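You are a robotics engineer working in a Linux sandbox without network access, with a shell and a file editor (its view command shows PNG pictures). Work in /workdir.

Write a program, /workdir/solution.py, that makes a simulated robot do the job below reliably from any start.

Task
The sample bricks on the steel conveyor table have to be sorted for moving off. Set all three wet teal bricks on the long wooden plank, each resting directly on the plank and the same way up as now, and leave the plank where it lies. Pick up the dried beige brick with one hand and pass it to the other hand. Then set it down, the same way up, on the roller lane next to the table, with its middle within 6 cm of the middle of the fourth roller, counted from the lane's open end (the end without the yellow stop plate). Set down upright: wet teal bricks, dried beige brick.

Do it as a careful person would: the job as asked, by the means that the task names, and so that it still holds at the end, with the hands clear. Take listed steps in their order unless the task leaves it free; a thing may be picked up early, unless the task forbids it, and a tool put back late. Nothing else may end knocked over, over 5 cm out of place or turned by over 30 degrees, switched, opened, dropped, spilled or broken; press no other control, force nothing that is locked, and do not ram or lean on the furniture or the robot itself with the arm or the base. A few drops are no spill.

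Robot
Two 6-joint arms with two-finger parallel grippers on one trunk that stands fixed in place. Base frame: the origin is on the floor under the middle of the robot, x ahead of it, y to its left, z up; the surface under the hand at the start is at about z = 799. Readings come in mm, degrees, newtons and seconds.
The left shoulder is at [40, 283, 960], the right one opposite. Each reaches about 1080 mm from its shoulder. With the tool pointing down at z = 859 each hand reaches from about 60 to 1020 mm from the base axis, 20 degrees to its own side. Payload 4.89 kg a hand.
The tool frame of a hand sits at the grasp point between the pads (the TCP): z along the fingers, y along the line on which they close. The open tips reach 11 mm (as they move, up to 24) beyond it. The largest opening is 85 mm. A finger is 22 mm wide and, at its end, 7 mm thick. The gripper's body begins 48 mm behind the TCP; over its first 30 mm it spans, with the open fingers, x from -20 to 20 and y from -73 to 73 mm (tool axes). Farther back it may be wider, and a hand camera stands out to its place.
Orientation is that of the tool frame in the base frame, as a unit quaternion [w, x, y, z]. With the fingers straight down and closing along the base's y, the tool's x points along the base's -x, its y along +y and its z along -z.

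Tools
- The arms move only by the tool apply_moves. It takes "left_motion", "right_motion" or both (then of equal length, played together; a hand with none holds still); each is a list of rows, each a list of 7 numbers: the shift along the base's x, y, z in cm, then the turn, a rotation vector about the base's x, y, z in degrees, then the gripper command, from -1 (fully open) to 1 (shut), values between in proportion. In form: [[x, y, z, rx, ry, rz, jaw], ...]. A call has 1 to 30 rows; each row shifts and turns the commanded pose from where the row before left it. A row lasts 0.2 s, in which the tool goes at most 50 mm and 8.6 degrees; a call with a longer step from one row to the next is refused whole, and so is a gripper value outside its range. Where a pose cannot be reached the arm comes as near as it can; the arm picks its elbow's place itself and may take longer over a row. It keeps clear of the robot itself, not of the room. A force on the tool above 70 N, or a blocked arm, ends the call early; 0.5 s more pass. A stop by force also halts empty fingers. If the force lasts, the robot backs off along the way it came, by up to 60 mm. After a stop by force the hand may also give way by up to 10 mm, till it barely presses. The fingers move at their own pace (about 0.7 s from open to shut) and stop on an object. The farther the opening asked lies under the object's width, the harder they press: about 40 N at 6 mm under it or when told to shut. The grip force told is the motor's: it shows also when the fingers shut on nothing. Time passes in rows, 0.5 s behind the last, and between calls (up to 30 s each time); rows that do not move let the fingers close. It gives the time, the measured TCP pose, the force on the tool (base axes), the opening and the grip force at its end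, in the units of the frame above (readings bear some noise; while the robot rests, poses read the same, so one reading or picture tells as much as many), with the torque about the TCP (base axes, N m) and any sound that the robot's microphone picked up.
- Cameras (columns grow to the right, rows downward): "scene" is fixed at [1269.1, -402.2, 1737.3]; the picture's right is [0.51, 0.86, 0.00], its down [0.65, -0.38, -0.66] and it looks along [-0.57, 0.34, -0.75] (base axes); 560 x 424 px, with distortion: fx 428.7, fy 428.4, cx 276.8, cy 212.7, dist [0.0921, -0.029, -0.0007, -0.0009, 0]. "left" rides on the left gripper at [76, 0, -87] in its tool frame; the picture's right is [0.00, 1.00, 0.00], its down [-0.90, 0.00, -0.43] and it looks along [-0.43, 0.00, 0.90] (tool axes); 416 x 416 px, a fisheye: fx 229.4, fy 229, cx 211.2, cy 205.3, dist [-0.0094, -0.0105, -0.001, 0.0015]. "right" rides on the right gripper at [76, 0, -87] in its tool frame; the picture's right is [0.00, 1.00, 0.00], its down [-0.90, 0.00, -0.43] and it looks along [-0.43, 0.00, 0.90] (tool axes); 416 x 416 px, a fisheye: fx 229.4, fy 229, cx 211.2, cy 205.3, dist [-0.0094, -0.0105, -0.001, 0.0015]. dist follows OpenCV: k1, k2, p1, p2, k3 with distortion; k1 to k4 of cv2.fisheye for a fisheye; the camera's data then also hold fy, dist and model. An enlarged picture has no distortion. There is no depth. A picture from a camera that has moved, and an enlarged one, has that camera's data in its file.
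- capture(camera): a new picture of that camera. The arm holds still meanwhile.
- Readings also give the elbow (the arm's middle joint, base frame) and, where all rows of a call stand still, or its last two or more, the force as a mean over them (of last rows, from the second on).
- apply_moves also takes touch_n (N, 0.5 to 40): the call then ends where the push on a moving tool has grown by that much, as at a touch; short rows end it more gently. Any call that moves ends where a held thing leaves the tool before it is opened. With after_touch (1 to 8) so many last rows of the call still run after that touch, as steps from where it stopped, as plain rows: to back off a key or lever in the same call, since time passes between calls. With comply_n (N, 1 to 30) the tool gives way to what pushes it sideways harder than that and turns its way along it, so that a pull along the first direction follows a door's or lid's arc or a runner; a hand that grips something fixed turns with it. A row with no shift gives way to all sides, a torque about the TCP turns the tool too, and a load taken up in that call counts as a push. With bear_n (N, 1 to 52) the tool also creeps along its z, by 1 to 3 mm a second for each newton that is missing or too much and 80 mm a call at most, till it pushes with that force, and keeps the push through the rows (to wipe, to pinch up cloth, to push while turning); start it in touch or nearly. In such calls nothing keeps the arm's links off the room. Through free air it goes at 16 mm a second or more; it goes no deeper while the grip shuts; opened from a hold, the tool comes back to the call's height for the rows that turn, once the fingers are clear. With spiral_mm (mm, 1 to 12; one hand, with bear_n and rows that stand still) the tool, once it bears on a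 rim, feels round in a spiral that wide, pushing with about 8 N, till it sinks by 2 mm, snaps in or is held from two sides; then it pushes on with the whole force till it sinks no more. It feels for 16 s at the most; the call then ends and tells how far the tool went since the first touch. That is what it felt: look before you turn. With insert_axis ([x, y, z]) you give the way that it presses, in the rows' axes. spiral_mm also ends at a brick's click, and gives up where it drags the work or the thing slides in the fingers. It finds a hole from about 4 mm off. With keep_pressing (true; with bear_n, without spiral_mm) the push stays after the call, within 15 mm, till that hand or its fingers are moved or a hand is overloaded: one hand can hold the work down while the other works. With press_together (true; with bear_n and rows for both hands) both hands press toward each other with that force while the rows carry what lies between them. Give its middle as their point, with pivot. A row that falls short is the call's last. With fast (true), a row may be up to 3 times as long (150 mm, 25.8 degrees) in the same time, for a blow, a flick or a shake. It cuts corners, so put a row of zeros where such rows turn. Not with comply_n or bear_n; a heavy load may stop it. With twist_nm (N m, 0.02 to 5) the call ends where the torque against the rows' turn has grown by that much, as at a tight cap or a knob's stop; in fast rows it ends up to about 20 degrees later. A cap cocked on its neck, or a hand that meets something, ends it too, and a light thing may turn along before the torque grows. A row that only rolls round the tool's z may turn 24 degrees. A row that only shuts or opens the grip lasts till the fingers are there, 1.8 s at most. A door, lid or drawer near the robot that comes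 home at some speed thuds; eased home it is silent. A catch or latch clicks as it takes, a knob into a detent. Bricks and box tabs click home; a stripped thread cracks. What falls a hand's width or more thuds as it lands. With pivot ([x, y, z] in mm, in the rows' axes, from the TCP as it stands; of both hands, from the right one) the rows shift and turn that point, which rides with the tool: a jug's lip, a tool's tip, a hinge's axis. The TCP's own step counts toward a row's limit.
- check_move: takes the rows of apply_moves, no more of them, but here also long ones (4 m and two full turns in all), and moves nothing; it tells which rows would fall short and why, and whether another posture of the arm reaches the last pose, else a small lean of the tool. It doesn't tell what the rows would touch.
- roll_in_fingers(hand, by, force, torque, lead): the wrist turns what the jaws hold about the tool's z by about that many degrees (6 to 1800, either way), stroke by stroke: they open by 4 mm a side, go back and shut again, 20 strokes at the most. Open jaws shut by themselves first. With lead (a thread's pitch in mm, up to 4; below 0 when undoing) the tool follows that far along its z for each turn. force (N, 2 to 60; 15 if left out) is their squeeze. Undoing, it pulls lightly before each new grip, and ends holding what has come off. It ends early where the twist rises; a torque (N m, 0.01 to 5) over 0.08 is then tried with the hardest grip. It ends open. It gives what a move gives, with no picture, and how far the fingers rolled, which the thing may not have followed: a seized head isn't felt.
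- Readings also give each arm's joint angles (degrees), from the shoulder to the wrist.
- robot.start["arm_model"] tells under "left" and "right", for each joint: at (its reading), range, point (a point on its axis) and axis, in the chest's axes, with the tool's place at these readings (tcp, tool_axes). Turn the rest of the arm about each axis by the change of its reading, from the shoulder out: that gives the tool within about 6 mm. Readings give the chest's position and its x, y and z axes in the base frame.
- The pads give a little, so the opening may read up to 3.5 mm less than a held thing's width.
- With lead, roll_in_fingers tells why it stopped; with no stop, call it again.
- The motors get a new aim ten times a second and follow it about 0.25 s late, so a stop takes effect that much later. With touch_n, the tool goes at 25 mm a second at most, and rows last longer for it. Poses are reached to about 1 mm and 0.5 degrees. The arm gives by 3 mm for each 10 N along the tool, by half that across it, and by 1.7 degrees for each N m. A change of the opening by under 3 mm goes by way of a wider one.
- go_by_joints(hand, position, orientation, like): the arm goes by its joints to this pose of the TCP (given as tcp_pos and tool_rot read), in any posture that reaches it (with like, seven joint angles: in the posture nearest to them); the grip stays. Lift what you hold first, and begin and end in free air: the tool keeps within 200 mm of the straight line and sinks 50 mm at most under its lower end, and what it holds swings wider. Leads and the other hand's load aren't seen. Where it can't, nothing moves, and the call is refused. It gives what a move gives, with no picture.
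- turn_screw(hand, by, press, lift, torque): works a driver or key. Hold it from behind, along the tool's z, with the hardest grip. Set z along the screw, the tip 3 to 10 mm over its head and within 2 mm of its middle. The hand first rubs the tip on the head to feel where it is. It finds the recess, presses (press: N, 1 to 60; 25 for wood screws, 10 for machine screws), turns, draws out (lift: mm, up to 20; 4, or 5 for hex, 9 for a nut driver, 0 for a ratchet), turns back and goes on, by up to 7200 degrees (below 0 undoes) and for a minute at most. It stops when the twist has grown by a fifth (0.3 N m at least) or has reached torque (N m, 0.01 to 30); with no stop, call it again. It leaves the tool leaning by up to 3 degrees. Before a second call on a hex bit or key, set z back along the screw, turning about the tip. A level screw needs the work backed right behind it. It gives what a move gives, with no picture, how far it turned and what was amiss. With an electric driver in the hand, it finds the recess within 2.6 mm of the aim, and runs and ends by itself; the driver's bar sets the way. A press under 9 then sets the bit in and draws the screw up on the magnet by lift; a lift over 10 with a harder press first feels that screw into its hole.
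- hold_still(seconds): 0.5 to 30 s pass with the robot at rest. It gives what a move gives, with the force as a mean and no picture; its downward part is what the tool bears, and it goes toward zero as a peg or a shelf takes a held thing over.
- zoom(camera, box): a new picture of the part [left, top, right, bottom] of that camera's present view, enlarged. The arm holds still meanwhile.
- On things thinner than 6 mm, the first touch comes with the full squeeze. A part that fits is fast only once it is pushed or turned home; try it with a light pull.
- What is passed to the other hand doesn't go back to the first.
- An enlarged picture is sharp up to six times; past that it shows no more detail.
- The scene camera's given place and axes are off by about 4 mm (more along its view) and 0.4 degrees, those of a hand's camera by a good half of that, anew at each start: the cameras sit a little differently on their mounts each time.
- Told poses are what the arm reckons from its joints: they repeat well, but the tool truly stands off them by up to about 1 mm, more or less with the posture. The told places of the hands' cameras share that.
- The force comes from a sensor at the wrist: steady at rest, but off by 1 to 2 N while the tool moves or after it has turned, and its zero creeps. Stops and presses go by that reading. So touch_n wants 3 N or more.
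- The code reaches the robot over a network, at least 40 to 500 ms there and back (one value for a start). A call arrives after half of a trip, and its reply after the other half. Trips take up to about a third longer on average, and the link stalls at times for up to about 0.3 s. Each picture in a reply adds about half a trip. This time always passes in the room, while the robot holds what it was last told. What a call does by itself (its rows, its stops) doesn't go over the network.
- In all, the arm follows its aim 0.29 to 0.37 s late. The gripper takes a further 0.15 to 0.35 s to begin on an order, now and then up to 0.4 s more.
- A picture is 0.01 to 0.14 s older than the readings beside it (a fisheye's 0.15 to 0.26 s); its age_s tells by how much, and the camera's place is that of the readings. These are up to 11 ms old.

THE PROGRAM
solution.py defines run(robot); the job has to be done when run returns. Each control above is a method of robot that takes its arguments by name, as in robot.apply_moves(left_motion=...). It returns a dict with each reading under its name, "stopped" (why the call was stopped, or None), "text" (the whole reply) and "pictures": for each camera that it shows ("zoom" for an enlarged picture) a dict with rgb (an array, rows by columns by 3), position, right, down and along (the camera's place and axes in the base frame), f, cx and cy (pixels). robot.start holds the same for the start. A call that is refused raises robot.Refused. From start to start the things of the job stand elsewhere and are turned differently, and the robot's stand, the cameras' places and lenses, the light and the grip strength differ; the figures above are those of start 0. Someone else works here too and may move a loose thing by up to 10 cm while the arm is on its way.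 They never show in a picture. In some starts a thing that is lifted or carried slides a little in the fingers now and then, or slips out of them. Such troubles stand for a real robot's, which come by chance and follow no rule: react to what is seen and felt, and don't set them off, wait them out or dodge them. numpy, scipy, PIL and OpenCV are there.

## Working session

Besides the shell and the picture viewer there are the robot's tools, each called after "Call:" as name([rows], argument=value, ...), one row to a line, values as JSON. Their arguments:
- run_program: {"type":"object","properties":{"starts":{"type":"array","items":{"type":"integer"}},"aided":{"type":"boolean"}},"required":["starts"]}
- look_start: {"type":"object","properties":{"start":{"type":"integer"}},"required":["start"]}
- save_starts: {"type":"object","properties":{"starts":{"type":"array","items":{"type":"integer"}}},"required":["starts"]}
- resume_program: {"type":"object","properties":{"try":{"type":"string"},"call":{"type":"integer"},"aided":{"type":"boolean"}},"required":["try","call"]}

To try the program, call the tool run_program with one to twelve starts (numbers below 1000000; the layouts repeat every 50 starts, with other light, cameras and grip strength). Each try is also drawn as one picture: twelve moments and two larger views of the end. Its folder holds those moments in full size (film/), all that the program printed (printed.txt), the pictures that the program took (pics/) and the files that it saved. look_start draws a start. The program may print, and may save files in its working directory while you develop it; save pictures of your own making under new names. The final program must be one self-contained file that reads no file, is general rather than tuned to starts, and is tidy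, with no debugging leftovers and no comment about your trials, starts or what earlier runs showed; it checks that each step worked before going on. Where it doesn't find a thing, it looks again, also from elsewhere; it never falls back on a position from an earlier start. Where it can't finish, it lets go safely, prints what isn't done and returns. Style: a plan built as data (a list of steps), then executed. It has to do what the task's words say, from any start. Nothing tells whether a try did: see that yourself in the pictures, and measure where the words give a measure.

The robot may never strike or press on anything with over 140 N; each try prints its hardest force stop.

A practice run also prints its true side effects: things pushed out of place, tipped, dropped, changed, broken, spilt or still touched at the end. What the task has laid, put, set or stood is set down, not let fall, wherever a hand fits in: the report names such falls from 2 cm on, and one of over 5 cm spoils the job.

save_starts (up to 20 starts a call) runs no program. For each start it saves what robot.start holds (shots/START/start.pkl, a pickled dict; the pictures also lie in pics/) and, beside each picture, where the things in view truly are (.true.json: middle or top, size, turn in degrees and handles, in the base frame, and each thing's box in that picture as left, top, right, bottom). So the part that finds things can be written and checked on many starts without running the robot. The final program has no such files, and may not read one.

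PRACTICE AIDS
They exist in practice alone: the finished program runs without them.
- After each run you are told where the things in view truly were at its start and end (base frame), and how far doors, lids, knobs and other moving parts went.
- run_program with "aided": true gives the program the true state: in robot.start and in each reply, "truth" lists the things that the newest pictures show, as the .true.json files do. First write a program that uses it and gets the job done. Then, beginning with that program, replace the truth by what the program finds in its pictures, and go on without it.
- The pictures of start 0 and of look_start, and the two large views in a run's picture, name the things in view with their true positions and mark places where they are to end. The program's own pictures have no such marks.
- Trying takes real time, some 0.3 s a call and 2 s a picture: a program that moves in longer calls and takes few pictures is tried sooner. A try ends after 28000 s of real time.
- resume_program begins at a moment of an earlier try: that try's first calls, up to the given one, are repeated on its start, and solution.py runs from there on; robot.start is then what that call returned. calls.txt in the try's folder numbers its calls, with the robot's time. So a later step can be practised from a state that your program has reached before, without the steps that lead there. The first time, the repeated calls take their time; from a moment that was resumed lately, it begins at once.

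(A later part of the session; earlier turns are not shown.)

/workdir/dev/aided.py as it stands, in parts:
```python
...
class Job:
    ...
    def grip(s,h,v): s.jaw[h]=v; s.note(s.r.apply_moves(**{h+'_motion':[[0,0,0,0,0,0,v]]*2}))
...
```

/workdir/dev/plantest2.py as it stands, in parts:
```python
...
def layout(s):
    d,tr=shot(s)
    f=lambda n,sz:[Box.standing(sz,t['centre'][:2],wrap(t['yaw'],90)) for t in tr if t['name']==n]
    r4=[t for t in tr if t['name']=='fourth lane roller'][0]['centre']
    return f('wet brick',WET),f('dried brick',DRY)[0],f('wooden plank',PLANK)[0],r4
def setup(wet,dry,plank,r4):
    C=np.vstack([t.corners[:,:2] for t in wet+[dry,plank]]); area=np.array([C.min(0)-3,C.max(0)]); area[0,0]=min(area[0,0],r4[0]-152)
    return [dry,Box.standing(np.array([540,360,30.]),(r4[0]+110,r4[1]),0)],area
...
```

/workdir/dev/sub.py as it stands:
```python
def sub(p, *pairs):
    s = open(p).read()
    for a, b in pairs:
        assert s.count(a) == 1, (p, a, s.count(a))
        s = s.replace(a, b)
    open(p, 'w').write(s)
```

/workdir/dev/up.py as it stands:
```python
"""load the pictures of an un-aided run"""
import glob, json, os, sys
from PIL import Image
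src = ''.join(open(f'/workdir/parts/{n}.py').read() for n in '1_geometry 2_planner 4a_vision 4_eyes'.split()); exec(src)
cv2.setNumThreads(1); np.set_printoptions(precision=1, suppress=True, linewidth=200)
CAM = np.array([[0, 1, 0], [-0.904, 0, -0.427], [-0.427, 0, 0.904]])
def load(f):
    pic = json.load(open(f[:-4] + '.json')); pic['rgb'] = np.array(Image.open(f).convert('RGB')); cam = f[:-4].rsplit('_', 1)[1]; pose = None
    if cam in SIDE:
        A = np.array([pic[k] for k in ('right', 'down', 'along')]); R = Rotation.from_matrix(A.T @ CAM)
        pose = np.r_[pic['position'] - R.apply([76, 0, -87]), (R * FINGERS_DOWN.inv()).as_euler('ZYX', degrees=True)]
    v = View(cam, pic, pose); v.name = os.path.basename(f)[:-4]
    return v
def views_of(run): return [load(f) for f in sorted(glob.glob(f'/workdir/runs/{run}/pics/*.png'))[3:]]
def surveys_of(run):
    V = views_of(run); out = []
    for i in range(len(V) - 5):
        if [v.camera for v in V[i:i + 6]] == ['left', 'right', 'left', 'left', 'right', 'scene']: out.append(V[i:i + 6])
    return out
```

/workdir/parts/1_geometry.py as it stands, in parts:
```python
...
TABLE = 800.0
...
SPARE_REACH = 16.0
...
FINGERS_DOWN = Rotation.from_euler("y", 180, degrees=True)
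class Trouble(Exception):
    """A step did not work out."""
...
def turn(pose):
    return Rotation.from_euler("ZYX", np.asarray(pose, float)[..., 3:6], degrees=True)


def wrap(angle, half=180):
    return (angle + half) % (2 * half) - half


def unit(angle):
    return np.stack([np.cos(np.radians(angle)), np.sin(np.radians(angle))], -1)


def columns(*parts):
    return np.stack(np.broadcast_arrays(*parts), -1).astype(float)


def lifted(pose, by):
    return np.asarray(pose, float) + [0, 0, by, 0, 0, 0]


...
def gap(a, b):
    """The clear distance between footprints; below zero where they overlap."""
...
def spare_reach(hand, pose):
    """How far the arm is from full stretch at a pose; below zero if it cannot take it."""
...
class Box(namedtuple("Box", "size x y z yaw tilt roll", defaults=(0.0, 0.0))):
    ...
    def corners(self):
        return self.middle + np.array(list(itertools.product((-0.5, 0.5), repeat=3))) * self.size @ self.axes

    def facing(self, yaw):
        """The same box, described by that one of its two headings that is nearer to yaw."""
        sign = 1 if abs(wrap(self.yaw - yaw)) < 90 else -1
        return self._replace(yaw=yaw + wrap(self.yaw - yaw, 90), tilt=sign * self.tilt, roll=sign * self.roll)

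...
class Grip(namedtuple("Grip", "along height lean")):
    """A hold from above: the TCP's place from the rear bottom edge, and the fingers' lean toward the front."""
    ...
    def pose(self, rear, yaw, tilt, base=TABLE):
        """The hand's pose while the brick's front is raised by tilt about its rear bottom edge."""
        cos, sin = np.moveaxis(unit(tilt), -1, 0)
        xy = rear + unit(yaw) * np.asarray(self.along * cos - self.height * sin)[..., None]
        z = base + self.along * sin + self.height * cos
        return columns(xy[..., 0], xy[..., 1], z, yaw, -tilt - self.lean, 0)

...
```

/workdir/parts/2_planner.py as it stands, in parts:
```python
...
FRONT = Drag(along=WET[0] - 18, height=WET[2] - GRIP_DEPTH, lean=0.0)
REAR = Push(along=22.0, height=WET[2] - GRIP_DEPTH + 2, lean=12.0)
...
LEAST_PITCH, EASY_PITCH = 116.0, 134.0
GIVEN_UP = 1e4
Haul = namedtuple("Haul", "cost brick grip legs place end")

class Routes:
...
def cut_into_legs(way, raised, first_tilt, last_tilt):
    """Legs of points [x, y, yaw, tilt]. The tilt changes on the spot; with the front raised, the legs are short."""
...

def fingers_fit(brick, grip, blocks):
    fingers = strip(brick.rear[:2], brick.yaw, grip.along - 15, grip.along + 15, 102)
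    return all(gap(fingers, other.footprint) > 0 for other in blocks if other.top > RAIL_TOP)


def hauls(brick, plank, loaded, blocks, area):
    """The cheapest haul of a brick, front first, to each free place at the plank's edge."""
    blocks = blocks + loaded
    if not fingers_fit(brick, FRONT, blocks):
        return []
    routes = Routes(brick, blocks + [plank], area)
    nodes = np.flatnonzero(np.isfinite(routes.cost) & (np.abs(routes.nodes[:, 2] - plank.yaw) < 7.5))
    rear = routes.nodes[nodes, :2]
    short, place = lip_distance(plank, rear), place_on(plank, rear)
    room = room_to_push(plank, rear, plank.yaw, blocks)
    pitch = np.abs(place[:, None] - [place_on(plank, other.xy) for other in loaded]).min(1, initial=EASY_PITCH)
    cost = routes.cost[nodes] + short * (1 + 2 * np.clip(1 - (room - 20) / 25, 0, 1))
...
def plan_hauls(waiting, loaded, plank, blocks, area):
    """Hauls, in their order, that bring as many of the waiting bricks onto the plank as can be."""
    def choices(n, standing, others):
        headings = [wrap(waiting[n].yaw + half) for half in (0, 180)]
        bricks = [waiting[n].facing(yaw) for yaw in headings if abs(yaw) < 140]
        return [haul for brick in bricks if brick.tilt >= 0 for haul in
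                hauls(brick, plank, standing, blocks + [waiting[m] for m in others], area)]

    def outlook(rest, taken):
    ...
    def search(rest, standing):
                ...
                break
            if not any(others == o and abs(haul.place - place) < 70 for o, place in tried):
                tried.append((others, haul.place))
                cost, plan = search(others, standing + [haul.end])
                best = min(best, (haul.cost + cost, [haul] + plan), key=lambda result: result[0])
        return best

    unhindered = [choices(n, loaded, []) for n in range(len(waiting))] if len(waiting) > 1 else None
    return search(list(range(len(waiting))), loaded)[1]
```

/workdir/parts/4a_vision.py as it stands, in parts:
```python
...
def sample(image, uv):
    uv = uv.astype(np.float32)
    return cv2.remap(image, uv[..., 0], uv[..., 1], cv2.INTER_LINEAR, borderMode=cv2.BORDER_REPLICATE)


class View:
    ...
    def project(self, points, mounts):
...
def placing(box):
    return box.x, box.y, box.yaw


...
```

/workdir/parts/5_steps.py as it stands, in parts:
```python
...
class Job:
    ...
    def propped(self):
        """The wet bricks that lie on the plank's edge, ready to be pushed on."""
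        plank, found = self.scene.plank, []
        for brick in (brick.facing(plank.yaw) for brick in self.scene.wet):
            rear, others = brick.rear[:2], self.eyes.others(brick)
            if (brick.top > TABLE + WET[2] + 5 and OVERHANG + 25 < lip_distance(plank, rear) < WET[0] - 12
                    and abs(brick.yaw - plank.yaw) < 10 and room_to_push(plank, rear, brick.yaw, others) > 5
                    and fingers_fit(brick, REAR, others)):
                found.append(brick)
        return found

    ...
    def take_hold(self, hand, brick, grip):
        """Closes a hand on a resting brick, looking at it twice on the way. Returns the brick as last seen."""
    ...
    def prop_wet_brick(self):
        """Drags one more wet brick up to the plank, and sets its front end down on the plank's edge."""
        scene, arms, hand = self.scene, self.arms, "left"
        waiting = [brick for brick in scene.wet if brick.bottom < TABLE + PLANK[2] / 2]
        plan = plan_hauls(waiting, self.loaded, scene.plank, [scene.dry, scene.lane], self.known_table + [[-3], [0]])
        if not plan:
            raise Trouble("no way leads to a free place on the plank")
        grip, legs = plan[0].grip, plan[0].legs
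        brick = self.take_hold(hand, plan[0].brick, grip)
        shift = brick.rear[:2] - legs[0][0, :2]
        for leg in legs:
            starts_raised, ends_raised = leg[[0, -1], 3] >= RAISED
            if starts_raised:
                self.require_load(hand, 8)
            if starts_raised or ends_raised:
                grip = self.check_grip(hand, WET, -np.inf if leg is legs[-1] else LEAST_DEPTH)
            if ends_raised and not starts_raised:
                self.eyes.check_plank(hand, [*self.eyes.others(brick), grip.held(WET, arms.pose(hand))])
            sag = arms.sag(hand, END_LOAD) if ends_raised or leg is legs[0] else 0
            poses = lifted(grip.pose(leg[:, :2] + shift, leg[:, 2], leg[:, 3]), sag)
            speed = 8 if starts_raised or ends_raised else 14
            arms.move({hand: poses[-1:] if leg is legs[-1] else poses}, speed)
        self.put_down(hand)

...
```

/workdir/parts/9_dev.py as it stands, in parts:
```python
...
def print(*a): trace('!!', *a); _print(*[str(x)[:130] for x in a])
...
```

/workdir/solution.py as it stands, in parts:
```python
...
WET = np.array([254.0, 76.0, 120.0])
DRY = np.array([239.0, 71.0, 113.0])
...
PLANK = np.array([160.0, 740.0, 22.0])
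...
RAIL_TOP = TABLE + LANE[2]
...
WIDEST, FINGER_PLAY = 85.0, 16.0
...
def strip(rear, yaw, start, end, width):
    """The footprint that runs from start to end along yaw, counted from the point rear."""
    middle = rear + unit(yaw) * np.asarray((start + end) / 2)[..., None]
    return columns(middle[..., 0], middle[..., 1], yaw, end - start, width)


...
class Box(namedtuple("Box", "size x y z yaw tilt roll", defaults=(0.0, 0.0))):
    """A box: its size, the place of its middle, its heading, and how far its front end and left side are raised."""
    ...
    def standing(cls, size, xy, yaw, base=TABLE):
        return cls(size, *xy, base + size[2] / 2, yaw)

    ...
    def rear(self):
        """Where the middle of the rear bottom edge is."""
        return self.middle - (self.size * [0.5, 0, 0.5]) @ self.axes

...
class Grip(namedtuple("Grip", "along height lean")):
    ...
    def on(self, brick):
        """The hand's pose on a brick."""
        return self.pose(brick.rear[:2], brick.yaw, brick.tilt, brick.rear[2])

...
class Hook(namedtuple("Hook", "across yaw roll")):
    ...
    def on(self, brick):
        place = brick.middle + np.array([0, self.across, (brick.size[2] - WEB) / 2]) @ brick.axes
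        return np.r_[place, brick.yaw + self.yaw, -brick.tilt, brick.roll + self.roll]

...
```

```bash
cd /workdir; cat dev/plantest4.py; cat dev/data.py | head -40; ls shots | tr '\n' ' '; ls runs | tr '\n' ' '
```

```text
import sys; sys.path.insert(0,'/workdir/dev')
src = open('/workdir/dev/plantest2.py').read(); exec(src[:src.index('def simulate')])
from multiprocessing import Pool
def simulate(wet,dry,plank,r4,rng):
    blocks,area=setup(wet,dry,plank,r4); wet=list(wet); loaded=[]; out=[]
    while wet:
        P=plan_hauls(wet,loaded,plank,blocks,area)
        if not P: break
        h=P[0]; out.append(h); wet=[w._replace(x=w.x+rng.normal(0,1),y=w.y+rng.normal(0,1),yaw=w.yaw+rng.normal(0,.3)) for w in wet if np.linalg.norm(w.xy-h.brick.xy)>1]
        loaded.append(h.end._replace(y=h.end.y+rng.normal(0,3)))
    return out
def fmt(p): return f"c{p.cost:.0f} y{p.brick.y:.0f} {p.brick.yaw:.0f}>{p.place:.0f} n{len(p.legs)} pts{sum(map(len, p.legs))} up{sum(len(l) for l in p.legs if l[0, 3] > 13 and l[-1, 3] > 13)} s{p.grip.lean}"
def one(s):
    t = time.time(); rng = np.random.default_rng(s); wet,dry,plank,r4 = layout(s % 30)
    if s >= 30:
        blocks, area = setup(wet,dry,plank,r4)
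        for k in range(200):
            i=rng.integers(3); d=unit(rng.uniform(0,360))*rng.uniform(40,100); w=wet[i]._replace(x=wet[i].x+d[0],y=wet[i].y+d[1],yaw=wet[i].yaw+rng.uniform(-15,15))
            if all(gap(w.footprint,o.footprint)>(22 if o.size[2]>50 else 8) for o in wet[:i]+wet[i+1:]+blocks+[plank]) and w.corners[:,0].min()>r4[0]-200: wet[i]=w; break
    P = simulate(wet,dry,plank,r4,rng)
    return s, len(P), round(time.time() - t), plank.xy, [fmt(p) for p in P]
if __name__ == '__main__':
    with Pool(2) as Q:
        for r in Q.imap(one, range(int(sys.argv[1]), int(sys.argv[2]))):
            if r[0] < 30 or r[1] < 3: print(*r)
import pickle,glob,numpy as np,cv2
def load(name): return pickle.load(open(glob.glob(f'/workdir/runs/{name}*/log.pkl')[0],'rb'))
def montage(ims,cols,path='/workdir/dev/v.png'):
    h=max(i.shape[0] for i in ims); w=max(i.shape[1] for i in ims); rows=-(-len(ims)//cols); M=np.zeros((rows*h,cols*w,3),np.uint8)
    for k,i in enumerate(ims):
        if i.ndim==2: i=np.dstack([i]*3)
        M[k//cols*h:k//cols*h+i.shape[0],k%cols*w:k%cols*w+i.shape[1]]=i
    cv2.imwrite(path,M[...,::-1])
0 1 10 11 12 13 14 15 16 17 18 19 2 20 21 22 23 24 25 26 27 28 29 3 4 5 6 7 8 9 003_start0 004_start0 005_start1 005_start9 006_start0 006_start1 006_start2 006_start3 006_start4 006_start5 006_start6 006_start9 007_start1 008_start1 009_start1 010_start3 011_start14 011_start2 011_start22 011_start5 011_start6 011_start9 012_start50 012_start51 012_start54 012_start57 012_start58 012_start59 012_start60 012_start61 012_start63 012_start65 012_start66 012_start67 013_start14 013_start9 014_start1 014_start3 014_start57 014_start58 014_start60 014_start61 015_start50 015_start54 015_start57 015_start59 015_start62 015_start63 015_start64 015_start65 015_start66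 015_start67 016_start50 017_start50 018_start50 019_start52 019_start53 020_start52 021_start52 022_start50 023_start52 024_start1 024_start3 024_start50 024_start57 024_start60 024_start65 025_start1 026_start50 027_start55 027_start56 027_start68 027_start69 027_start70 027_start71 027_start73 027_start74 027_start75 027_start76 027_start77 027_start78 028_start75 029_start102 029_start105 029_start107 029_start108 029_start109 029_start110 029_start111 029_start123 029_start50 029_start52 029_start72 029_start79 030_start105 031_start105 032_start105 032_start127 033_start100 033_start103 033_start114 033_start122 033_start125 033_start152 033_start157 033_start159 034_start103 034_start105 034_start113 034_start117 034_start120 034_start121 034_start129 034_start152 035_start105 036_start105 036_start152 036_start161 036_start173 036_start177 036_start209 037_start30 037_start31 037_start32 037_start33 037_start34 037_start35 
```

```bash
cd /workdir; sed -n 1,30p dev/plantest2.py; python3 - <<'P'
import sys; sys.path.insert(0,'/workdir/dev')
src = open('/workdir/dev/plantest2.py').read(); exec(src[:src.index('def simulate')])
for s in range(30):
    wet,dry,plank,r4 = layout(s); wet=sorted(wet,key=lambda b:b.y); B=wet+[dry]
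    print(s, 'r4',np.round(r4).astype(int), 'pl',round(plank.x),round(plank.y),round(plank.yaw), '|', ' | '.join(f"{b.x:.0f} {b.y:.0f} {wrap(b.yaw,90):.0f}" for b in B), '| gaps', [round(float(gap(a.footprint,b.footprint))) for a,b in zip(B,B[1:])], 'pl', round(min(float(gap(b.footprint,plank.footprint)) for b in B)), 'minx', round(min(b.corners[:,0].min() for b in B)-r4[0]))
P
```

```text
import sys,time; sys.path.insert(0,'/workdir/dev')
exec(open('/workdir/parts/1_geometry.py').read()+open('/workdir/parts/2_planner.py').read())
from cam import shot
np.set_printoptions(precision=0,suppress=True,linewidth=200)
def layout(s):
    d,tr=shot(s)
    f=lambda n,sz:[Box.standing(sz,t['centre'][:2],wrap(t['yaw'],90)) for t in tr if t['name']==n]
    r4=[t for t in tr if t['name']=='fourth lane roller'][0]['centre']
    return f('wet brick',WET),f('dried brick',DRY)[0],f('wooden plank',PLANK)[0],r4
def setup(wet,dry,plank,r4):
    C=np.vstack([t.corners[:,:2] for t in wet+[dry,plank]]); area=np.array([C.min(0)-3,C.max(0)]); area[0,0]=min(area[0,0],r4[0]-152)
    return [dry,Box.standing(np.array([540,360,30.]),(r4[0]+110,r4[1]),0)],area
def simulate(wet,dry,plank,r4,rng):
    """replan after each haul, with landing noise"""
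    blocks,area=setup(wet,dry,plank,r4); wet=list(wet); loaded=[]; out=[]
    while wet:
        P=plan_hauls(wet,loaded,plank,blocks,area)
        if not P: break
        h=P[0]; out.append(h); wet=[w._replace(x=w.x+rng.normal(0,1),y=w.y+rng.normal(0,1),yaw=w.yaw+rng.normal(0,.3)) for w in wet if np.linalg.norm(w.xy-h.brick.xy)>1]
        loaded.append(h.end._replace(y=h.end.y+rng.normal(0,3)))
    return out
if __name__=='__main__':
  rng=np.random.default_rng(0)
  for s in range(30):
    t0=time.time(); L=layout(s); P=simulate(*L,rng)
    print(s,len(P),[f"c{p.cost:.0f} {p.brick.yaw:.0f}>{p.place:.0f} n{len(p.route)} o{p.overhang} l{p.lean}" for p in P],'%.1fs'%(time.time()-t0),flush=True)
0 r4 [ 557 -380  780] pl 889 250 0 | 630 -90 3 | 537 87 -27 | 581 338 13 | 528 605 77 | gaps [47, 95, 111] pl 50 minx -150
1 r4 [ 607 -330  780] pl 795 300 0 | 535 -10 0 | 549 188 -20 | 535 350 0 | 598 611 -63 | gaps [81, 45, 100] pl 31 minx -199
2 r4 [ 607 -330  780] pl 830 425 0 | 672 -43 19 | 589 255 -16 | 587 424 0 | 624 696 76 | gaps [167, 59, 109] pl 21 minx -151
3 r4 [ 657 -330  780] pl 903 379 0 | 696 -64 -10 | 683 216 79 | 631 475 29 | 648 738 -67 | gaps [108, 92, 65] pl 56 minx -155
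4 r4 [ 607 -380  780] pl 830 438 0 | 553 -41 -70 | 570 308 0 | 574 579 0 | 550 763 -19 | gaps [179, 195, 74] pl 49 minx -182
5 r4 [ 657 -330  780] pl 955 300 0 | 730 -70 -6 | 634 122 -12 | 611 358 -23 | 678 717 -56 | gaps [92, 127, 224] pl 15 minx -178
6 r4 [ 607 -330  780] pl 820 493 0 | 572 107 20 | 565 268 -4 | 577 571 -24 | 637 899 -79 | gaps [36, 186, 168] pl 32 minx -171
7 r4 [ 657 -380  780] pl 880 353 0 | 621 -67 14 | 655 131 -20 | 614 381 34 | 658 643 -25 | gaps [57, 67, 92] pl 13 minx -170
8 r4 [ 607 -380  780] pl 817 242 1 | 576 74 55 | 570 287 0 | 547 475 -48 | 691 755 -90 | gaps [49, 30, 150] pl 25 minx -173
9 r4 [ 657 -330  780] pl 988 300 0 | 728 -10 0 | 693 92 -3 | 721 218 2 | 763 596 -21 | gaps [19, 40, 259] pl 21 minx -93
10 r4 [ 557 -330  780] pl 785 314 1 | 523 5 5 | 539 183 -14 | 535 445 -38 | 545 727 12 | gaps [61, 129, 117] pl 36 minx -164
11 r4 [ 607 -330  780] pl 937 374 1 | 615 -1 -46 | 663 170 0 | 641 384 -15 | 580 721 -5 | gaps [15, 106, 235] pl 70 minx -149
12 r4 [ 607 -330  780] pl 830 397 0 | 613 13 -61 | 588 240 1 | 548 416 24 | 614 579 0 | gaps [59, 54, 41] pl 16 minx -190
13 r4 [ 657 -330  780] pl 880 261 0 | 604 24 -5 | 620 131 0 | 641 312 31 | 596 528 -33 | gaps [21, 45, 47] pl 31 minx -183
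14 r4 [ 557 -330  780] pl 795 380 2 | 578 143 -89 | 559 364 -3 | 551 561 38 | 525 835 -18 | gaps [52, 46, 91] pl 27 minx -157
15 r4 [ 657 -330  780] pl 880 268 0 | 642 -59 6 | 621 109 -22 | 593 281 5 | 715 561 -85 | gaps [38, 44, 111] pl 28 minx -194
16 r4 [ 557 -380  780] pl 836 336 3 | 553 -98 12 | 502 78 -26 | 570 359 0 | 533 560 13 | gaps [37, 155, 103] pl 56 minx -186
17 r4 [ 557 -330  780] pl 780 217 0 | 520 -93 0 | 508 33 -5 | 515 287 -13 | 566 599 -76 | gaps [39, 160, 155] pl 53 minx -179
18 r4 [ 607 -330  780] pl 830 480 0 | 594 200 -9 | 548 373 16 | 563 588 -1 | 639 883 -80 | gaps [53, 104, 134] pl 25 minx -192
19 r4 [ 607 -330  780] pl 830 347 0 | 570 37 0 | 601 214 51 | 553 464 -24 | 588 632 -2 | gaps [16, 38, 52] pl 40 minx -185
20 r4 [ 607 -330  780] pl 823 307 -2 | 585 -9 -72 | 547 305 -16 | 571 460 14 | 547 710 27 | gaps [127, 21, 149] pl 45 minx -193
21 r4 [ 607 -380  780] pl 830 358 0 | 551 12 47 | 570 228 0 | 602 373 11 | 605 600 19 | gaps [59, 45, 132] pl 16 minx -170
22 r4 [ 607 -330  780] pl 800 387 -2 | 580 8 50 | 570 295 0 | 611 516 -88 | 601 823 -57 | gaps [127, 55, 59] pl 18 minx -164
23 r4 [ 657 -280  780] pl 965 350 0 | 736 55 -14 | 700 281 4 | 738 524 -5 | 729 786 74 | gaps [115, 150, 98] pl 17 minx -86
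24 r4 [ 607 -330  780] pl 830 226 0 | 596 -60 16 | 584 81 7 | 554 323 -32 | 570 637 -3 | gaps [46, 96, 184] pl 21 minx -181
25 r4 [ 557 -380  780] pl 780 181 0 | 509 -72 -3 | 498 69 22 | 642 369 -87 | 491 494 61 | gaps [14, 88, 58] pl 13 minx -191
26 r4 [ 607 -380  780] pl 920 250 0 | 646 -37 -23 | 605 154 23 | 627 492 -50 | 682 673 -3 | gaps [36, 132, 29] pl 41 minx -134
27 r4 [ 607 -380  780] pl 830 204 0 | 594 -133 12 | 606 47 31 | 570 254 0 | 614 450 58 | gaps [58, 71, 38] pl 16 minx -164
28 r4 [ 557 -380  780] pl 780 170 0 | 531 -82 -8 | 549 98 -3 | 505 218 -6 | 507 448 59 | gaps [94, 35, 68] pl 22 minx -182
29 r4 [ 557 -380  780] pl 794 342 -3 | 579 -44 -75 | 517 174 -17 | 504 474 26 | 586 721 -68 | gaps [25, 131, 32] pl 55 minx -184
```

```bash
cd /workdir; cp -r parts dev/parts_v5; cp solution.py dev/final_v2.py; python3 - <<'P'
import sys; sys.path.insert(0,'dev')
from sub import sub
sub('parts/2_planner.py', ('''def fingers_fit(brick, grip, blocks):
    fingers = strip(brick.rear[:2], brick.yaw, grip.along - 15, grip.along + 15, 102)
    return all(gap(fingers, other.footprint) > 0 for other in blocks if other.top > RAIL_TOP)
''', '''def finger_room(brick, grip, blocks):
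    """The clearance of the open fingers at a brick. From their tips upward they flare out."""
    tips, room = grip.on(brick)[2] - 11, 99.0
    for other in (other for other in blocks if other.top > tips):
        width = min(WIDEST + 14 + 0.8 * (other.top - tips), 146)
        room = min(room, gap(strip(brick.rear[:2], brick.yaw, grip.along - 15, grip.along + 15, width), other.footprint))
    return room
'''), ("if not fingers_fit(brick, FRONT, blocks):", "if finger_room(brick, FRONT, blocks) < 0:"))
sub('parts/5_steps.py', ("and fingers_fit(brick, REAR, others)):", "and finger_room(brick, REAR, others) > 0):"))
P
cat > dev/plantest5.py <<'P'
"""synthetic layouts"""
import sys; sys.path.insert(0,'/workdir/dev')
src = open('/workdir/dev/plantest2.py').read(); exec(src[:src.index('def simulate')])
from multiprocessing import Pool
REAL = [layout(s) for s in range(30)]
def mk(w, d, p, r4): return [Box.standing(WET, b[:2], wrap(b[2], 90)) for b in w], Box.standing(DRY, d[:2], d[2]), Box.standing(PLANK, p[:2], wrap(p[2], 90)), np.array(r4)
REAL += [mk([(575,584,-165),(623,163,115),(599,399,-168)], (648,799,-72), (830,477,0), (607,-280)),
 mk([(478,350,0),(478,-10,0),(508,164,-51)], (491,454,172), (729,269,177), (557,-330)),
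 mk([(504,413,154),(555,5,30),(631,221,-160)], (539,724,-16), (859,350,0), (557,-280)),
 mk([(548,477,10),(529,-36,165),(529,272,71)], (587,782,97), (780,363,0), (557,-380)),
 mk([(660,616,118),(650,63,60),(643,332,146)], (608,881,-65), (890,348,178), (657,-330)),
 mk([(601,326,-12),(657,-129,-12),(637,121,-144)], (681,566,-155), (943,336,-179), (657,-380))]
def synth(s):
    if s < len(REAL): return REAL[s]
    rng = np.random.default_rng(s); wet, dry, plank, r4 = REAL[s % len(REAL)]
    B = sorted(wet, key=lambda b: b.y) + [dry]; lane = setup(wet, dry, plank, r4)[0][1]
    plank = plank._replace(y=plank.y + rng.uniform(-50, 50))
    for k in range(60):
        i = k % 4; b = B[i]; o = (sorted(wet, key=lambda b: b.y) + [dry])[i]
        yaw = rng.uniform(-30, 30) if rng.random() < 0.55 else rng.uniform(-90, 90)
        c = b._replace(x=o.x + rng.uniform(-70, 70), y=o.y + rng.uniform(-80, 80), yaw=yaw)
        if all(gap(c.footprint, x.footprint) > 12 for x in B[:i] + B[i + 1:] + [plank]) and gap(c.footprint, lane.footprint) > 10 and c.corners[:, 0].min() > r4[0] - 200 and c.y < 900: B[i] = c
    return B[:3], B[3], plank, r4
def simulate(wet,dry,plank,r4,rng):
    blocks,area=setup(wet,dry,plank,r4); wet=list(wet); loaded=[]; out=[]; nudges = 0
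    while wet:
        P=plan_hauls(wet,loaded,plank,blocks,area)
        if not P and 'plan_nudge' in globals() and nudges < 4:
            N = plan_nudge(wet, loaded, plank, blocks, area)
            if N:
                nudges += 1; wet = [N.end if np.linalg.norm(w.xy - N.brick.xy) < 1 else w for w in wet]; continue
        if not P: break
        h=P[0]; out.append(h); wet=[w._replace(x=w.x+rng.normal(0,1),y=w.y+rng.normal(0,1),yaw=w.yaw+rng.normal(0,.3)) for w in wet if np.linalg.norm(w.xy-h.brick.xy)>1]
        loaded.append(h.end._replace(y=h.end.y+rng.normal(0,3)))
    return out, wet, loaded, nudges
def one(s):
    t = time.time(); L = synth(s); P, wet, loaded, nudges = simulate(*L, np.random.default_rng(s))
    return s, len(P), nudges, round(time.time() - t), L, wet, loaded
def draw(R, path='/workdir/dev/v.png'):
    import cv2
    ims = []
    for s, n, k, t, (wet0, dry, plank, r4), wet, loaded in R:
        im = np.full((260, 400, 3), 255, np.uint8); lane = setup(wet0, dry, plank, r4)[0][1]
        def poly(b, col, fill=True):
            p = b.corners[[0, 2, 6, 4], :2]; p = np.int32(np.c_[(1050 - p[:, 1]) * 0.28, (1150 - p[:, 0]) * 0.28])
            cv2.fillPoly(im, [p], col) if fill else cv2.polylines(im, [p], True, col)
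        poly(plank, (150, 200, 230)); poly(lane, (180, 180, 180)); poly(dry, (120, 160, 190))
        for b in wet0: poly(b, (0, 0, 0), False)
        for b in wet: poly(b, (0, 0, 200))
        for b in loaded: poly(b, (100, 120, 0))
        cv2.putText(im, f'{s} n{n} k{k}', (4, 14), 0, 0.5, (0, 0, 0)); im[:, -1] = 0; im[-1] = 0; ims.append(im)
    while len(ims) % 4: ims.append(np.zeros_like(ims[0]))
    cv2.imwrite(path, np.vstack([np.hstack(ims[i:i + 4]) for i in range(0, len(ims), 4)]))
if __name__ == '__main__':
    ids = range(int(sys.argv[1]), int(sys.argv[2])) if len(sys.argv) == 3 else list(map(int, sys.argv[1].split(',')))
    with Pool(2) as Q: R = list(Q.imap(one, ids))
    bad = [r for r in R if r[1] < 3]
    print(len(R), 'failed', [r[0] for r in bad], 'nudged', [(r[0], r[2]) for r in R if r[2]], 'time', np.mean([r[3] for r in R]), max(r[3] for r in R))
    if bad: draw(bad[:20])
P
time OMP_NUM_THREADS=1 python3 dev/plantest5.py 0 200
```

```text
200 failed [9, 31, 48, 60, 72, 119, 136, 139, 149, 157, 192, 193, 198] nudged [] time 3.93 7
real	6m35.287s
user	12m58.944s
sys	0m3.646s
```

View /workdir/dev/v.png

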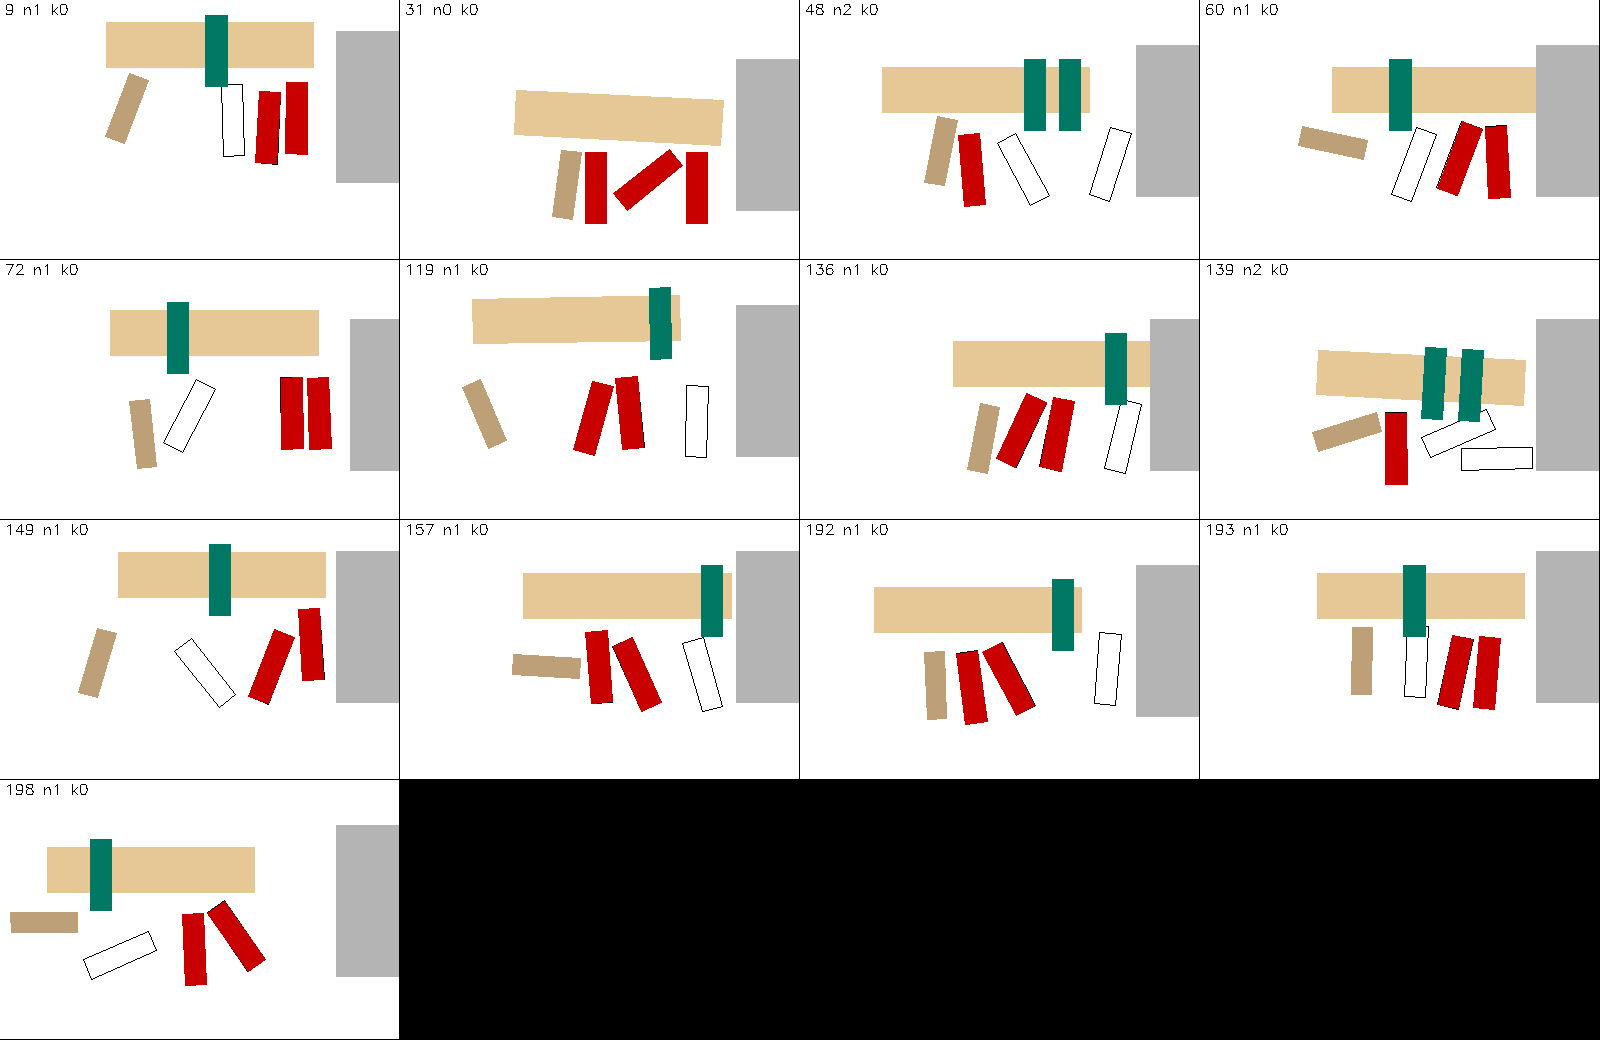

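```bash
cd /workdir; cat > dev/t.py <<'P'
exec(open('/workdir/dev/up.py').read())
f='/workdir/runs/037_start34/pics/013_left.png'; v=load(f); rgb=np.array(Image.open(f).convert('RGB'))
R=(turn(v.hand_pose)*FINGERS_DOWN)
ims=[]
for x0 in (11, 0):
    y,z=np.meshgrid(np.arange(-90,90,0.25),np.arange(25,-60,-0.25))
    P=v.hand_pose[:3]+R.apply(columns(x0,y,z).reshape(-1,3)); uv=v.project(P,np.zeros((3,6))).reshape(*y.shape,2)
    im=sample(rgb,uv); im=np.uint8(255*(im/255.)**0.5)
    for yy in range(-90,90,10): im[::4,int((yy+90)*4)]=(255,0,0) if yy%50==0 else (0,0,255)
    for zz in range(20,-60,-10): im[int((25-zz)*4),::4]=(255,0,0) if zz==0 else (0,0,255)
    ims.append(im)
Image.fromarray(np.vstack(ims)).resize((1440,1360)).save('/workdir/dev/v.png')
P
python3 dev/t.py; grep -E "close_on|survey" runs/036_start209/trace.txt | head -20
```

```text
13 survey [721.4 217.1 860. ] y2 e1 | [693.4  90.5 860. ] y-3 e2 | [728.6 -10.7 860. ] y0 e1 | [763.  596.1 856.5] y-21 e1 | [988.8 300.1 811. ] y0 e1 r4 [ 656. -328.] F0 [ 2 -2  0] [0 0 0]
38 close_on l [831 222 895   2   0   0] F [ 0 -3  1] w 76.0 g 43 | [721 218 860] y-178 t0 in [-110    0  -35] 
105 survey [693.7  90.7 860. ] y-3 e1 | [805.7 264.2 872.1] y0 t6 e1 | [728.8 -10.5 860. ] y0 e1 | [763.  596.4 856.5] y-21 e1 | [990.3 300.3 811. ] y-0 e2 r4 [ 656. -328.] F0 [ 2 -1  0] [0 0 2]
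127 close_on l [698 264 898   0 -17   0] F [-1  0  0] w 76.0 g 43 | [805 264 872] y-180 t6 in [ 94   0 -57] 
170 survey [693.6  90.8 860. ] y-3 e1 | [968.8 265.2 882. ] y0 e1 | [728.8 -10.4 860. ] y0 e1 | [763.  596.5 856.5] y-21 e1 | [991.  300.4 811. ] y-0 e2 r4 [ 656. -328.] F0 [ 2 -1  0] [0 1 0]
194 close_on l [808  86 895  -3   0   0] F [-1  0  1] w 76.0 g 43 | [693  92 860] y177 t0 in [-115    1  -34] 
249 survey [729.1 -10.9 860. ] y0 e1 | [812.1 141.4 872.4] y0 t6 e1 | [968.7 265.3 882. ] y0 e1 | [762.8 596.6 856.5] y-21 e1 | [990.8 300.5 811. ] y-0 e2 r4 [ 656. -328.] F0 [ 2 -1  0] [0 0 0]
272 close_on l [705 142 898   0 -18   0] F [ 0 -1  1] w 76.0 g 42 | [812 141 872] y180 t6 in [ 94  -1 -58] 
314 survey [729.4 -11.  860. ] y0 e2 | [970.3 142.5 882. ] y0 e1 | [969.4 265.5 882. ] y0 e1 | [762.9 596.8 856.5] y-21 e1 | [991.5 300.7 811. ] y-0 e3 r4 [ 656. -328.] F0 [ 2 -1  0] [0 1 1]
338 close_on l [840  -9 898   0 -12   0] F [ 1 -1  0] w 76.0 g 43 | [728  -9 860] y0 t0 in [-117    1  -14] 
383 survey [808.4  -0.  872.2] y-0 t6 e2 | [970.3 142.4 882. ] y0 e1 | [969.6 265.2 882. ] y0 e2 | [762.9 596.7 856.5] y-21 e1 | [991.8 300.6 811. ] y-0 e3 r4 [ 656. -328.] F0 [ 2 -1  0] [0 1 1]
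405 close_on l [701   1 898   0 -18   0] F [ 1 -4  0] w 76.0 g 43 | [807   1 872] y0 t6 in [ 93   0 -57] 
450 survey [971.2   0.5 882. ] y0 e2 | [970.8 142.1 882. ] y0 e1 | [969.7 265.2 882. ] y1 e1 | [762.8 596.8 856.5] y-21 e1 | [992.1 300.4 811. ] y-0 e3 r4 [ 656. -328.] F0 [ 2 -1 -1] [0 1 1]
471 close_on l [745 602 894 -21 -27   0] F [-3 -3  1] w 71.2 g 43 | [763 596 856] y159 t0 in [ -1   0 -42] 
520 close_on r [561  38 956  90 -50   0] F [-2 -1  1] w 71.2 g 42 | [561  71 927] y90 t24 in [  0   0 -44] 
608 survey [971.2   0.5 882. ] y0 e2 | [970.9 142.2 882. ] y0 e1 | [969.9 265.5 882. ] y1 e1 | [ 652.9 -331.   856.5] y1 e3 | [992.2 300.4 811. ] y-0 e3 r4 [ 656. -328.] F0 [ 3 -2 -1] [ 0 -4 -2]
```

View /workdir/dev/v.png

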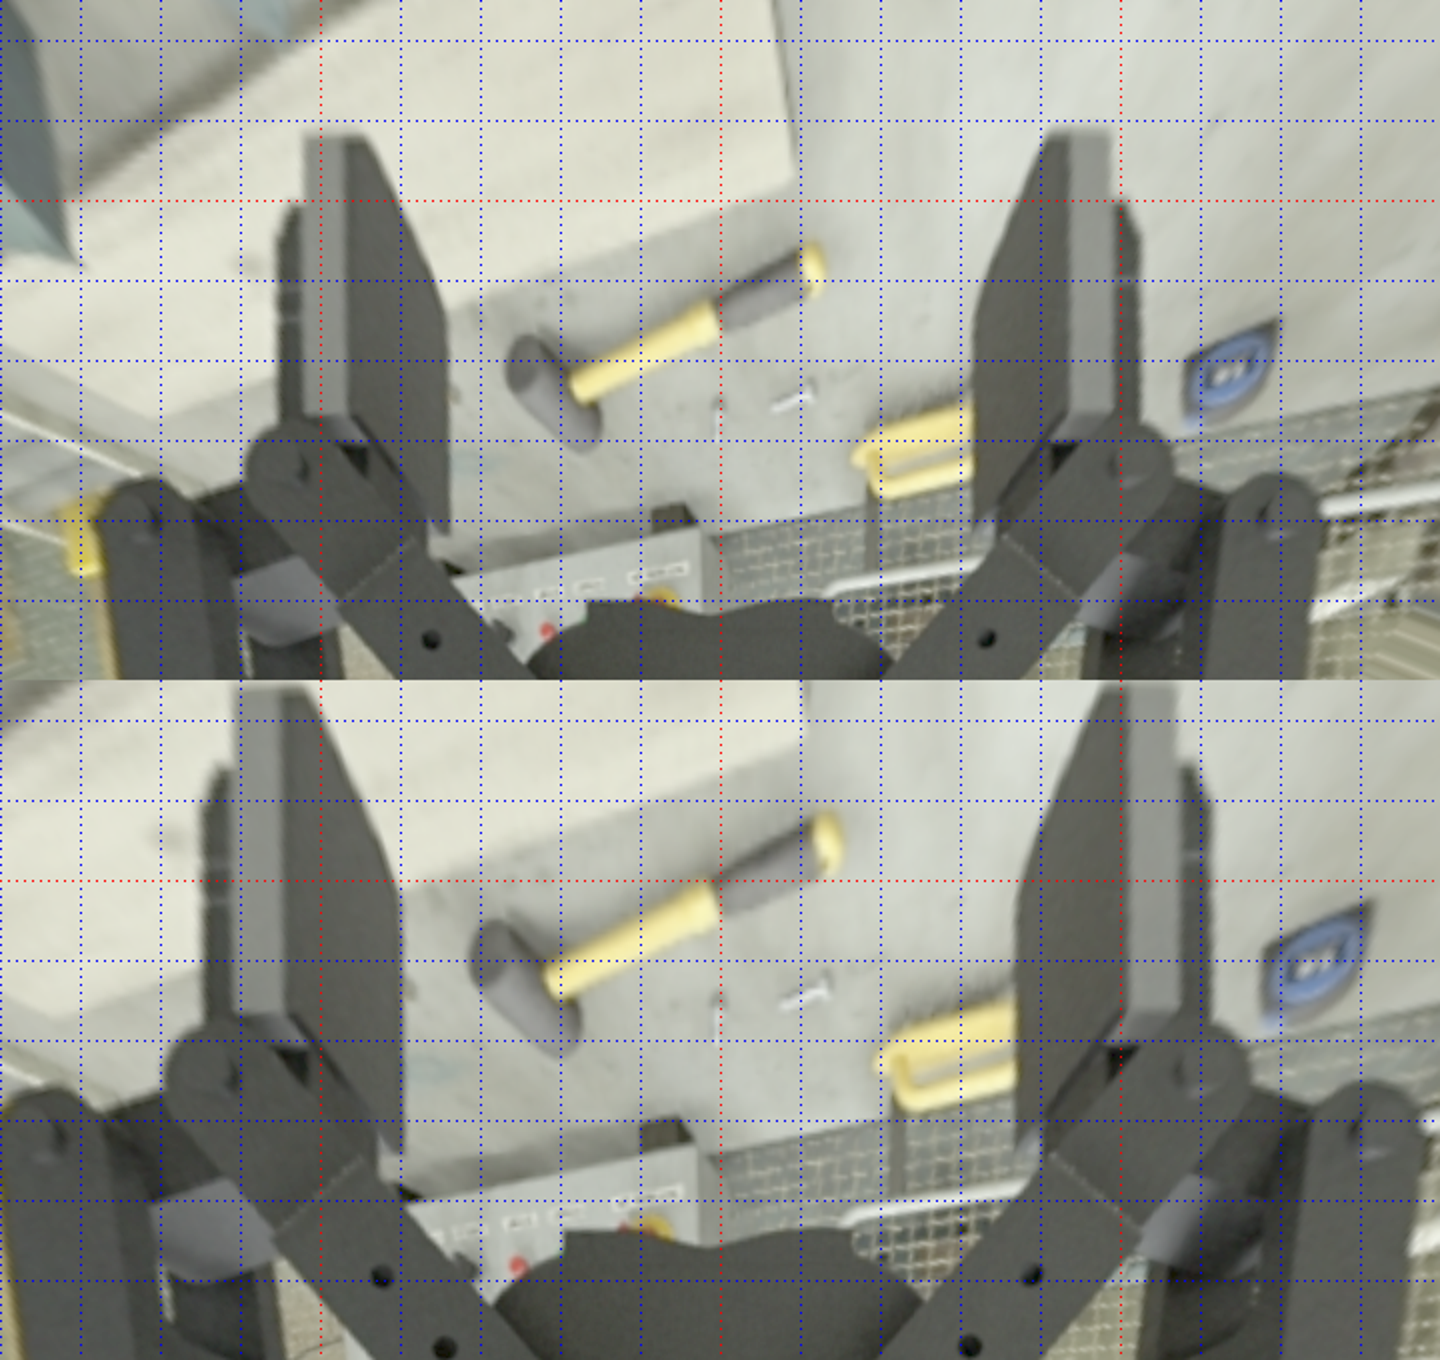

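```bash
cd /workdir; python3 - <<'P'
import sys; sys.path.insert(0,'dev')
from sub import sub
s=open('parts/2_planner.py').read()
a=s.index('def finger_room'); b=s.index('def hauls(')
s=s[:a]+'''def finger_room(brick, grip, blocks):
    """The clearance of the open fingers at a brick. They are slimmest at their tips."""
    room = 99.0
    for other in blocks:
        depth = other.top - grip.on(brick)[2]
        if depth > -20:
            width = np.interp(depth, [1, 4, 30, 36], [100, 113, 116, 152])
            fingers = strip(brick.rear[:2], brick.yaw, grip.along - 14, grip.along + 14, width)
            room = min(room, gap(fingers, other.footprint))
    return room


def either_way(brick):
    """The brick with either end as its front, as far as the hand turns that way and that end is not the lower one."""
    ways = [brick.facing(yaw) for yaw in (wrap(brick.yaw), wrap(brick.yaw + 180)) if abs(yaw) < 140]
    return [way for way in ways if way.tilt >= 0]


def each_with_rest(bricks):
    return [(brick, bricks[:n] + bricks[n + 1:]) for n, brick in enumerate(bricks)]


'''+s[b:]
open('parts/2_planner.py','w').write(s)
sub('parts/2_planner.py', ("if finger_room(brick, FRONT, blocks) < 0:", "if finger_room(brick, FRONT, blocks) < LEAST_ROOM:"),
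('''        headings = [wrap(waiting[n].yaw + half) for half in (0, 180)]
        bricks = [waiting[n].facing(yaw) for yaw in headings if abs(yaw) < 140]
        return [haul for brick in bricks if brick.tilt >= 0 for haul in
                hauls(brick, plank, standing, blocks + [waiting[m] for m in others], area)]
''', '''        return [haul for brick in either_way(waiting[n]) for haul in
                hauls(brick, plank, standing, blocks + [waiting[m] for m in others], area)]
'''),
("GIVEN_UP = 1e4\n", "LEAST_ROOM, EASY_ROOM = 2.0, 12.0  # beside the open fingers\nGIVEN_UP = 1e4\n"),
('''    return search(list(range(len(waiting))), loaded)[1]
''', '''    return search(list(range(len(waiting))), loaded)[1]


def plan_parting(waiting, blocks, area):
    """A short haul by the finger tips that parts bricks which stand too close for a full grip; or None."""

    def crowding(bricks):
        rooms = [max((finger_room(way, FRONT, blocks + rest) for way in either_way(brick)), default=0)
                 for brick, rest in each_with_rest(bricks)]
        return sum(max(EASY_ROOM - room, 0) + 20 * (room < LEAST_ROOM + 2) for room in rooms)

    def slides(brick, grip, near):
        start = np.r_[brick.rear[:2], brick.yaw]
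        for ahead, swing in itertools.product(range(-60, 61, 20), range(-15, 16, 3)):
            way = np.linspace(start, start + [*(ahead * unit(brick.yaw + swing / 2)), swing], 9)
            shapes, poses = strip(way[:, :2], way[:, 2], 0, WET[0], WET[1]), grip.pose(way[:, :2], way[:, 2], 0)
            end = Box.standing(WET, shapes[-1, :2], way[-1, 2])
            apart = [gap(shapes, other.footprint) for other in near]
            if (all(gaps.min() > min(gaps[0] - 2, 14) for gaps in apart) and finger_room(end, grip, near) > LEAST_ROOM
                    and np.all(end.corners[:, :2] > area[0] - 10) and np.all(end.corners[:, :2] < area[1] + 10)
                    and spare_reach("left", np.vstack([poses, lifted(poses, 55)])).min() > SPARE_REACH):
                yield abs(ahead) + 4 * abs(swing), way, end

    found, limit = [], crowding(waiting) - 10
    for crowded, rest in each_with_rest(waiting):
        for brick, along in itertools.product(either_way(crowded), FRONT.along - np.arange(0, 61, 20)):
            grip = Grip(along, WET[2], 0.0)
            room = finger_room(brick, grip, blocks + rest)
            for length, way, end in slides(brick, grip, blocks + rest) if room > -1 and not brick.tilt else ():
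                cost = crowding([end] + rest)
                if cost < limit:
                    cost += 0.05 * (length + FRONT.along - along) + 3 * max(4 - room, 0)
                    found.append(Haul(cost, brick, grip, cut_into_legs(way, np.zeros(9, bool), 0, 0), None, end))
    return min(found, key=lambda haul: haul.cost, default=None)
'''))
sub('parts/5_steps.py', ('''        """Drags one more wet brick up to the plank, and sets its front end down on the plank's edge."""
        scene, arms, hand = self.scene, self.arms, "left"
        waiting = [brick for brick in scene.wet if brick.bottom < TABLE + PLANK[2] / 2]
        plan = plan_hauls(waiting, self.loaded, scene.plank, [scene.dry, scene.lane], self.known_table + [[-3], [0]])
        if not plan:
            raise Trouble("no way leads to a free place on the plank")
        grip, legs = plan[0].grip, plan[0].legs
        brick = self.take_hold(hand, plan[0].brick, grip)
''', '''        """Drags one more wet brick up to the plank, and sets its front end down on the plank's edge.
        Bricks that stand too close together for that are parted first."""
        scene, area = self.scene, self.known_table + [[-3], [0]]
        waiting = [brick for brick in scene.wet if brick.bottom < TABLE + PLANK[2] / 2]
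        plan = plan_hauls(waiting, self.loaded, scene.plank, [scene.dry, scene.lane], area)
        blocks = [scene.dry, scene.lane, scene.plank, *self.loaded]
        parting = plan_parting(waiting, blocks, area) if len(plan) < len(waiting) else None
        if not (parting or plan):
            raise Trouble("no way leads to a free place on the plank")
        self.drag(parting or plan[0])

    def drag(self, haul):
        arms, hand, grip, legs = self.arms, "left", haul.grip, haul.legs
        brick = self.take_hold(hand, haul.brick, grip)
'''))
sub('dev/plantest5.py', ('''        if not P and 'plan_nudge' in globals() and nudges < 4:
            N = plan_nudge(wet, loaded, plank, blocks, area)
''', '''        if len(P) < len(wet) and nudges < 5:
            N = plan_parting(wet, blocks + [plank] + loaded, area)
            if N: print(round(N.cost), 'along', N.grip.along, np.array(placing(N.brick)), np.array(placing(N.end)))
'''), ("def synth(s):", "placing = lambda b: (b.x, b.y, b.yaw)\ndef synth(s):"))
P
time OMP_NUM_THREADS=1 python3 dev/plantest5.py 9,31,48,60,72,119,136,139,149,157,192,193,198
```

```text
16 along 216.0 [478 350   0] [478. 343.  -3.]
1 along 236.0 [542. 435.   5.] [542. 422.  -1.]
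1 along 236.0 [602. -90.   2.] [602. -97.  -1.]
1 along 236.0 [694.  93.  -3.] [694. 100.  -0.]
2 along 216.0 [572. -13.   3.] [572. -26.  -3.]
2 along 216.0 [585. 359. -16.] [588. 372. -10.]
1 along 236.0 [598. 204.  24.] [601. 198.  21.]
1 along 236.0 [593. 207.  35.] [600. 195.  29.]
13 failed [] nudged [(9, 1), (31, 1), (48, 1), (60, 1), (72, 1), (119, 1), (157, 1), (198, 1)] time 4.538461538461538 8
real	0m32.691s
user	0m57.381s
sys	0m1.132s
```

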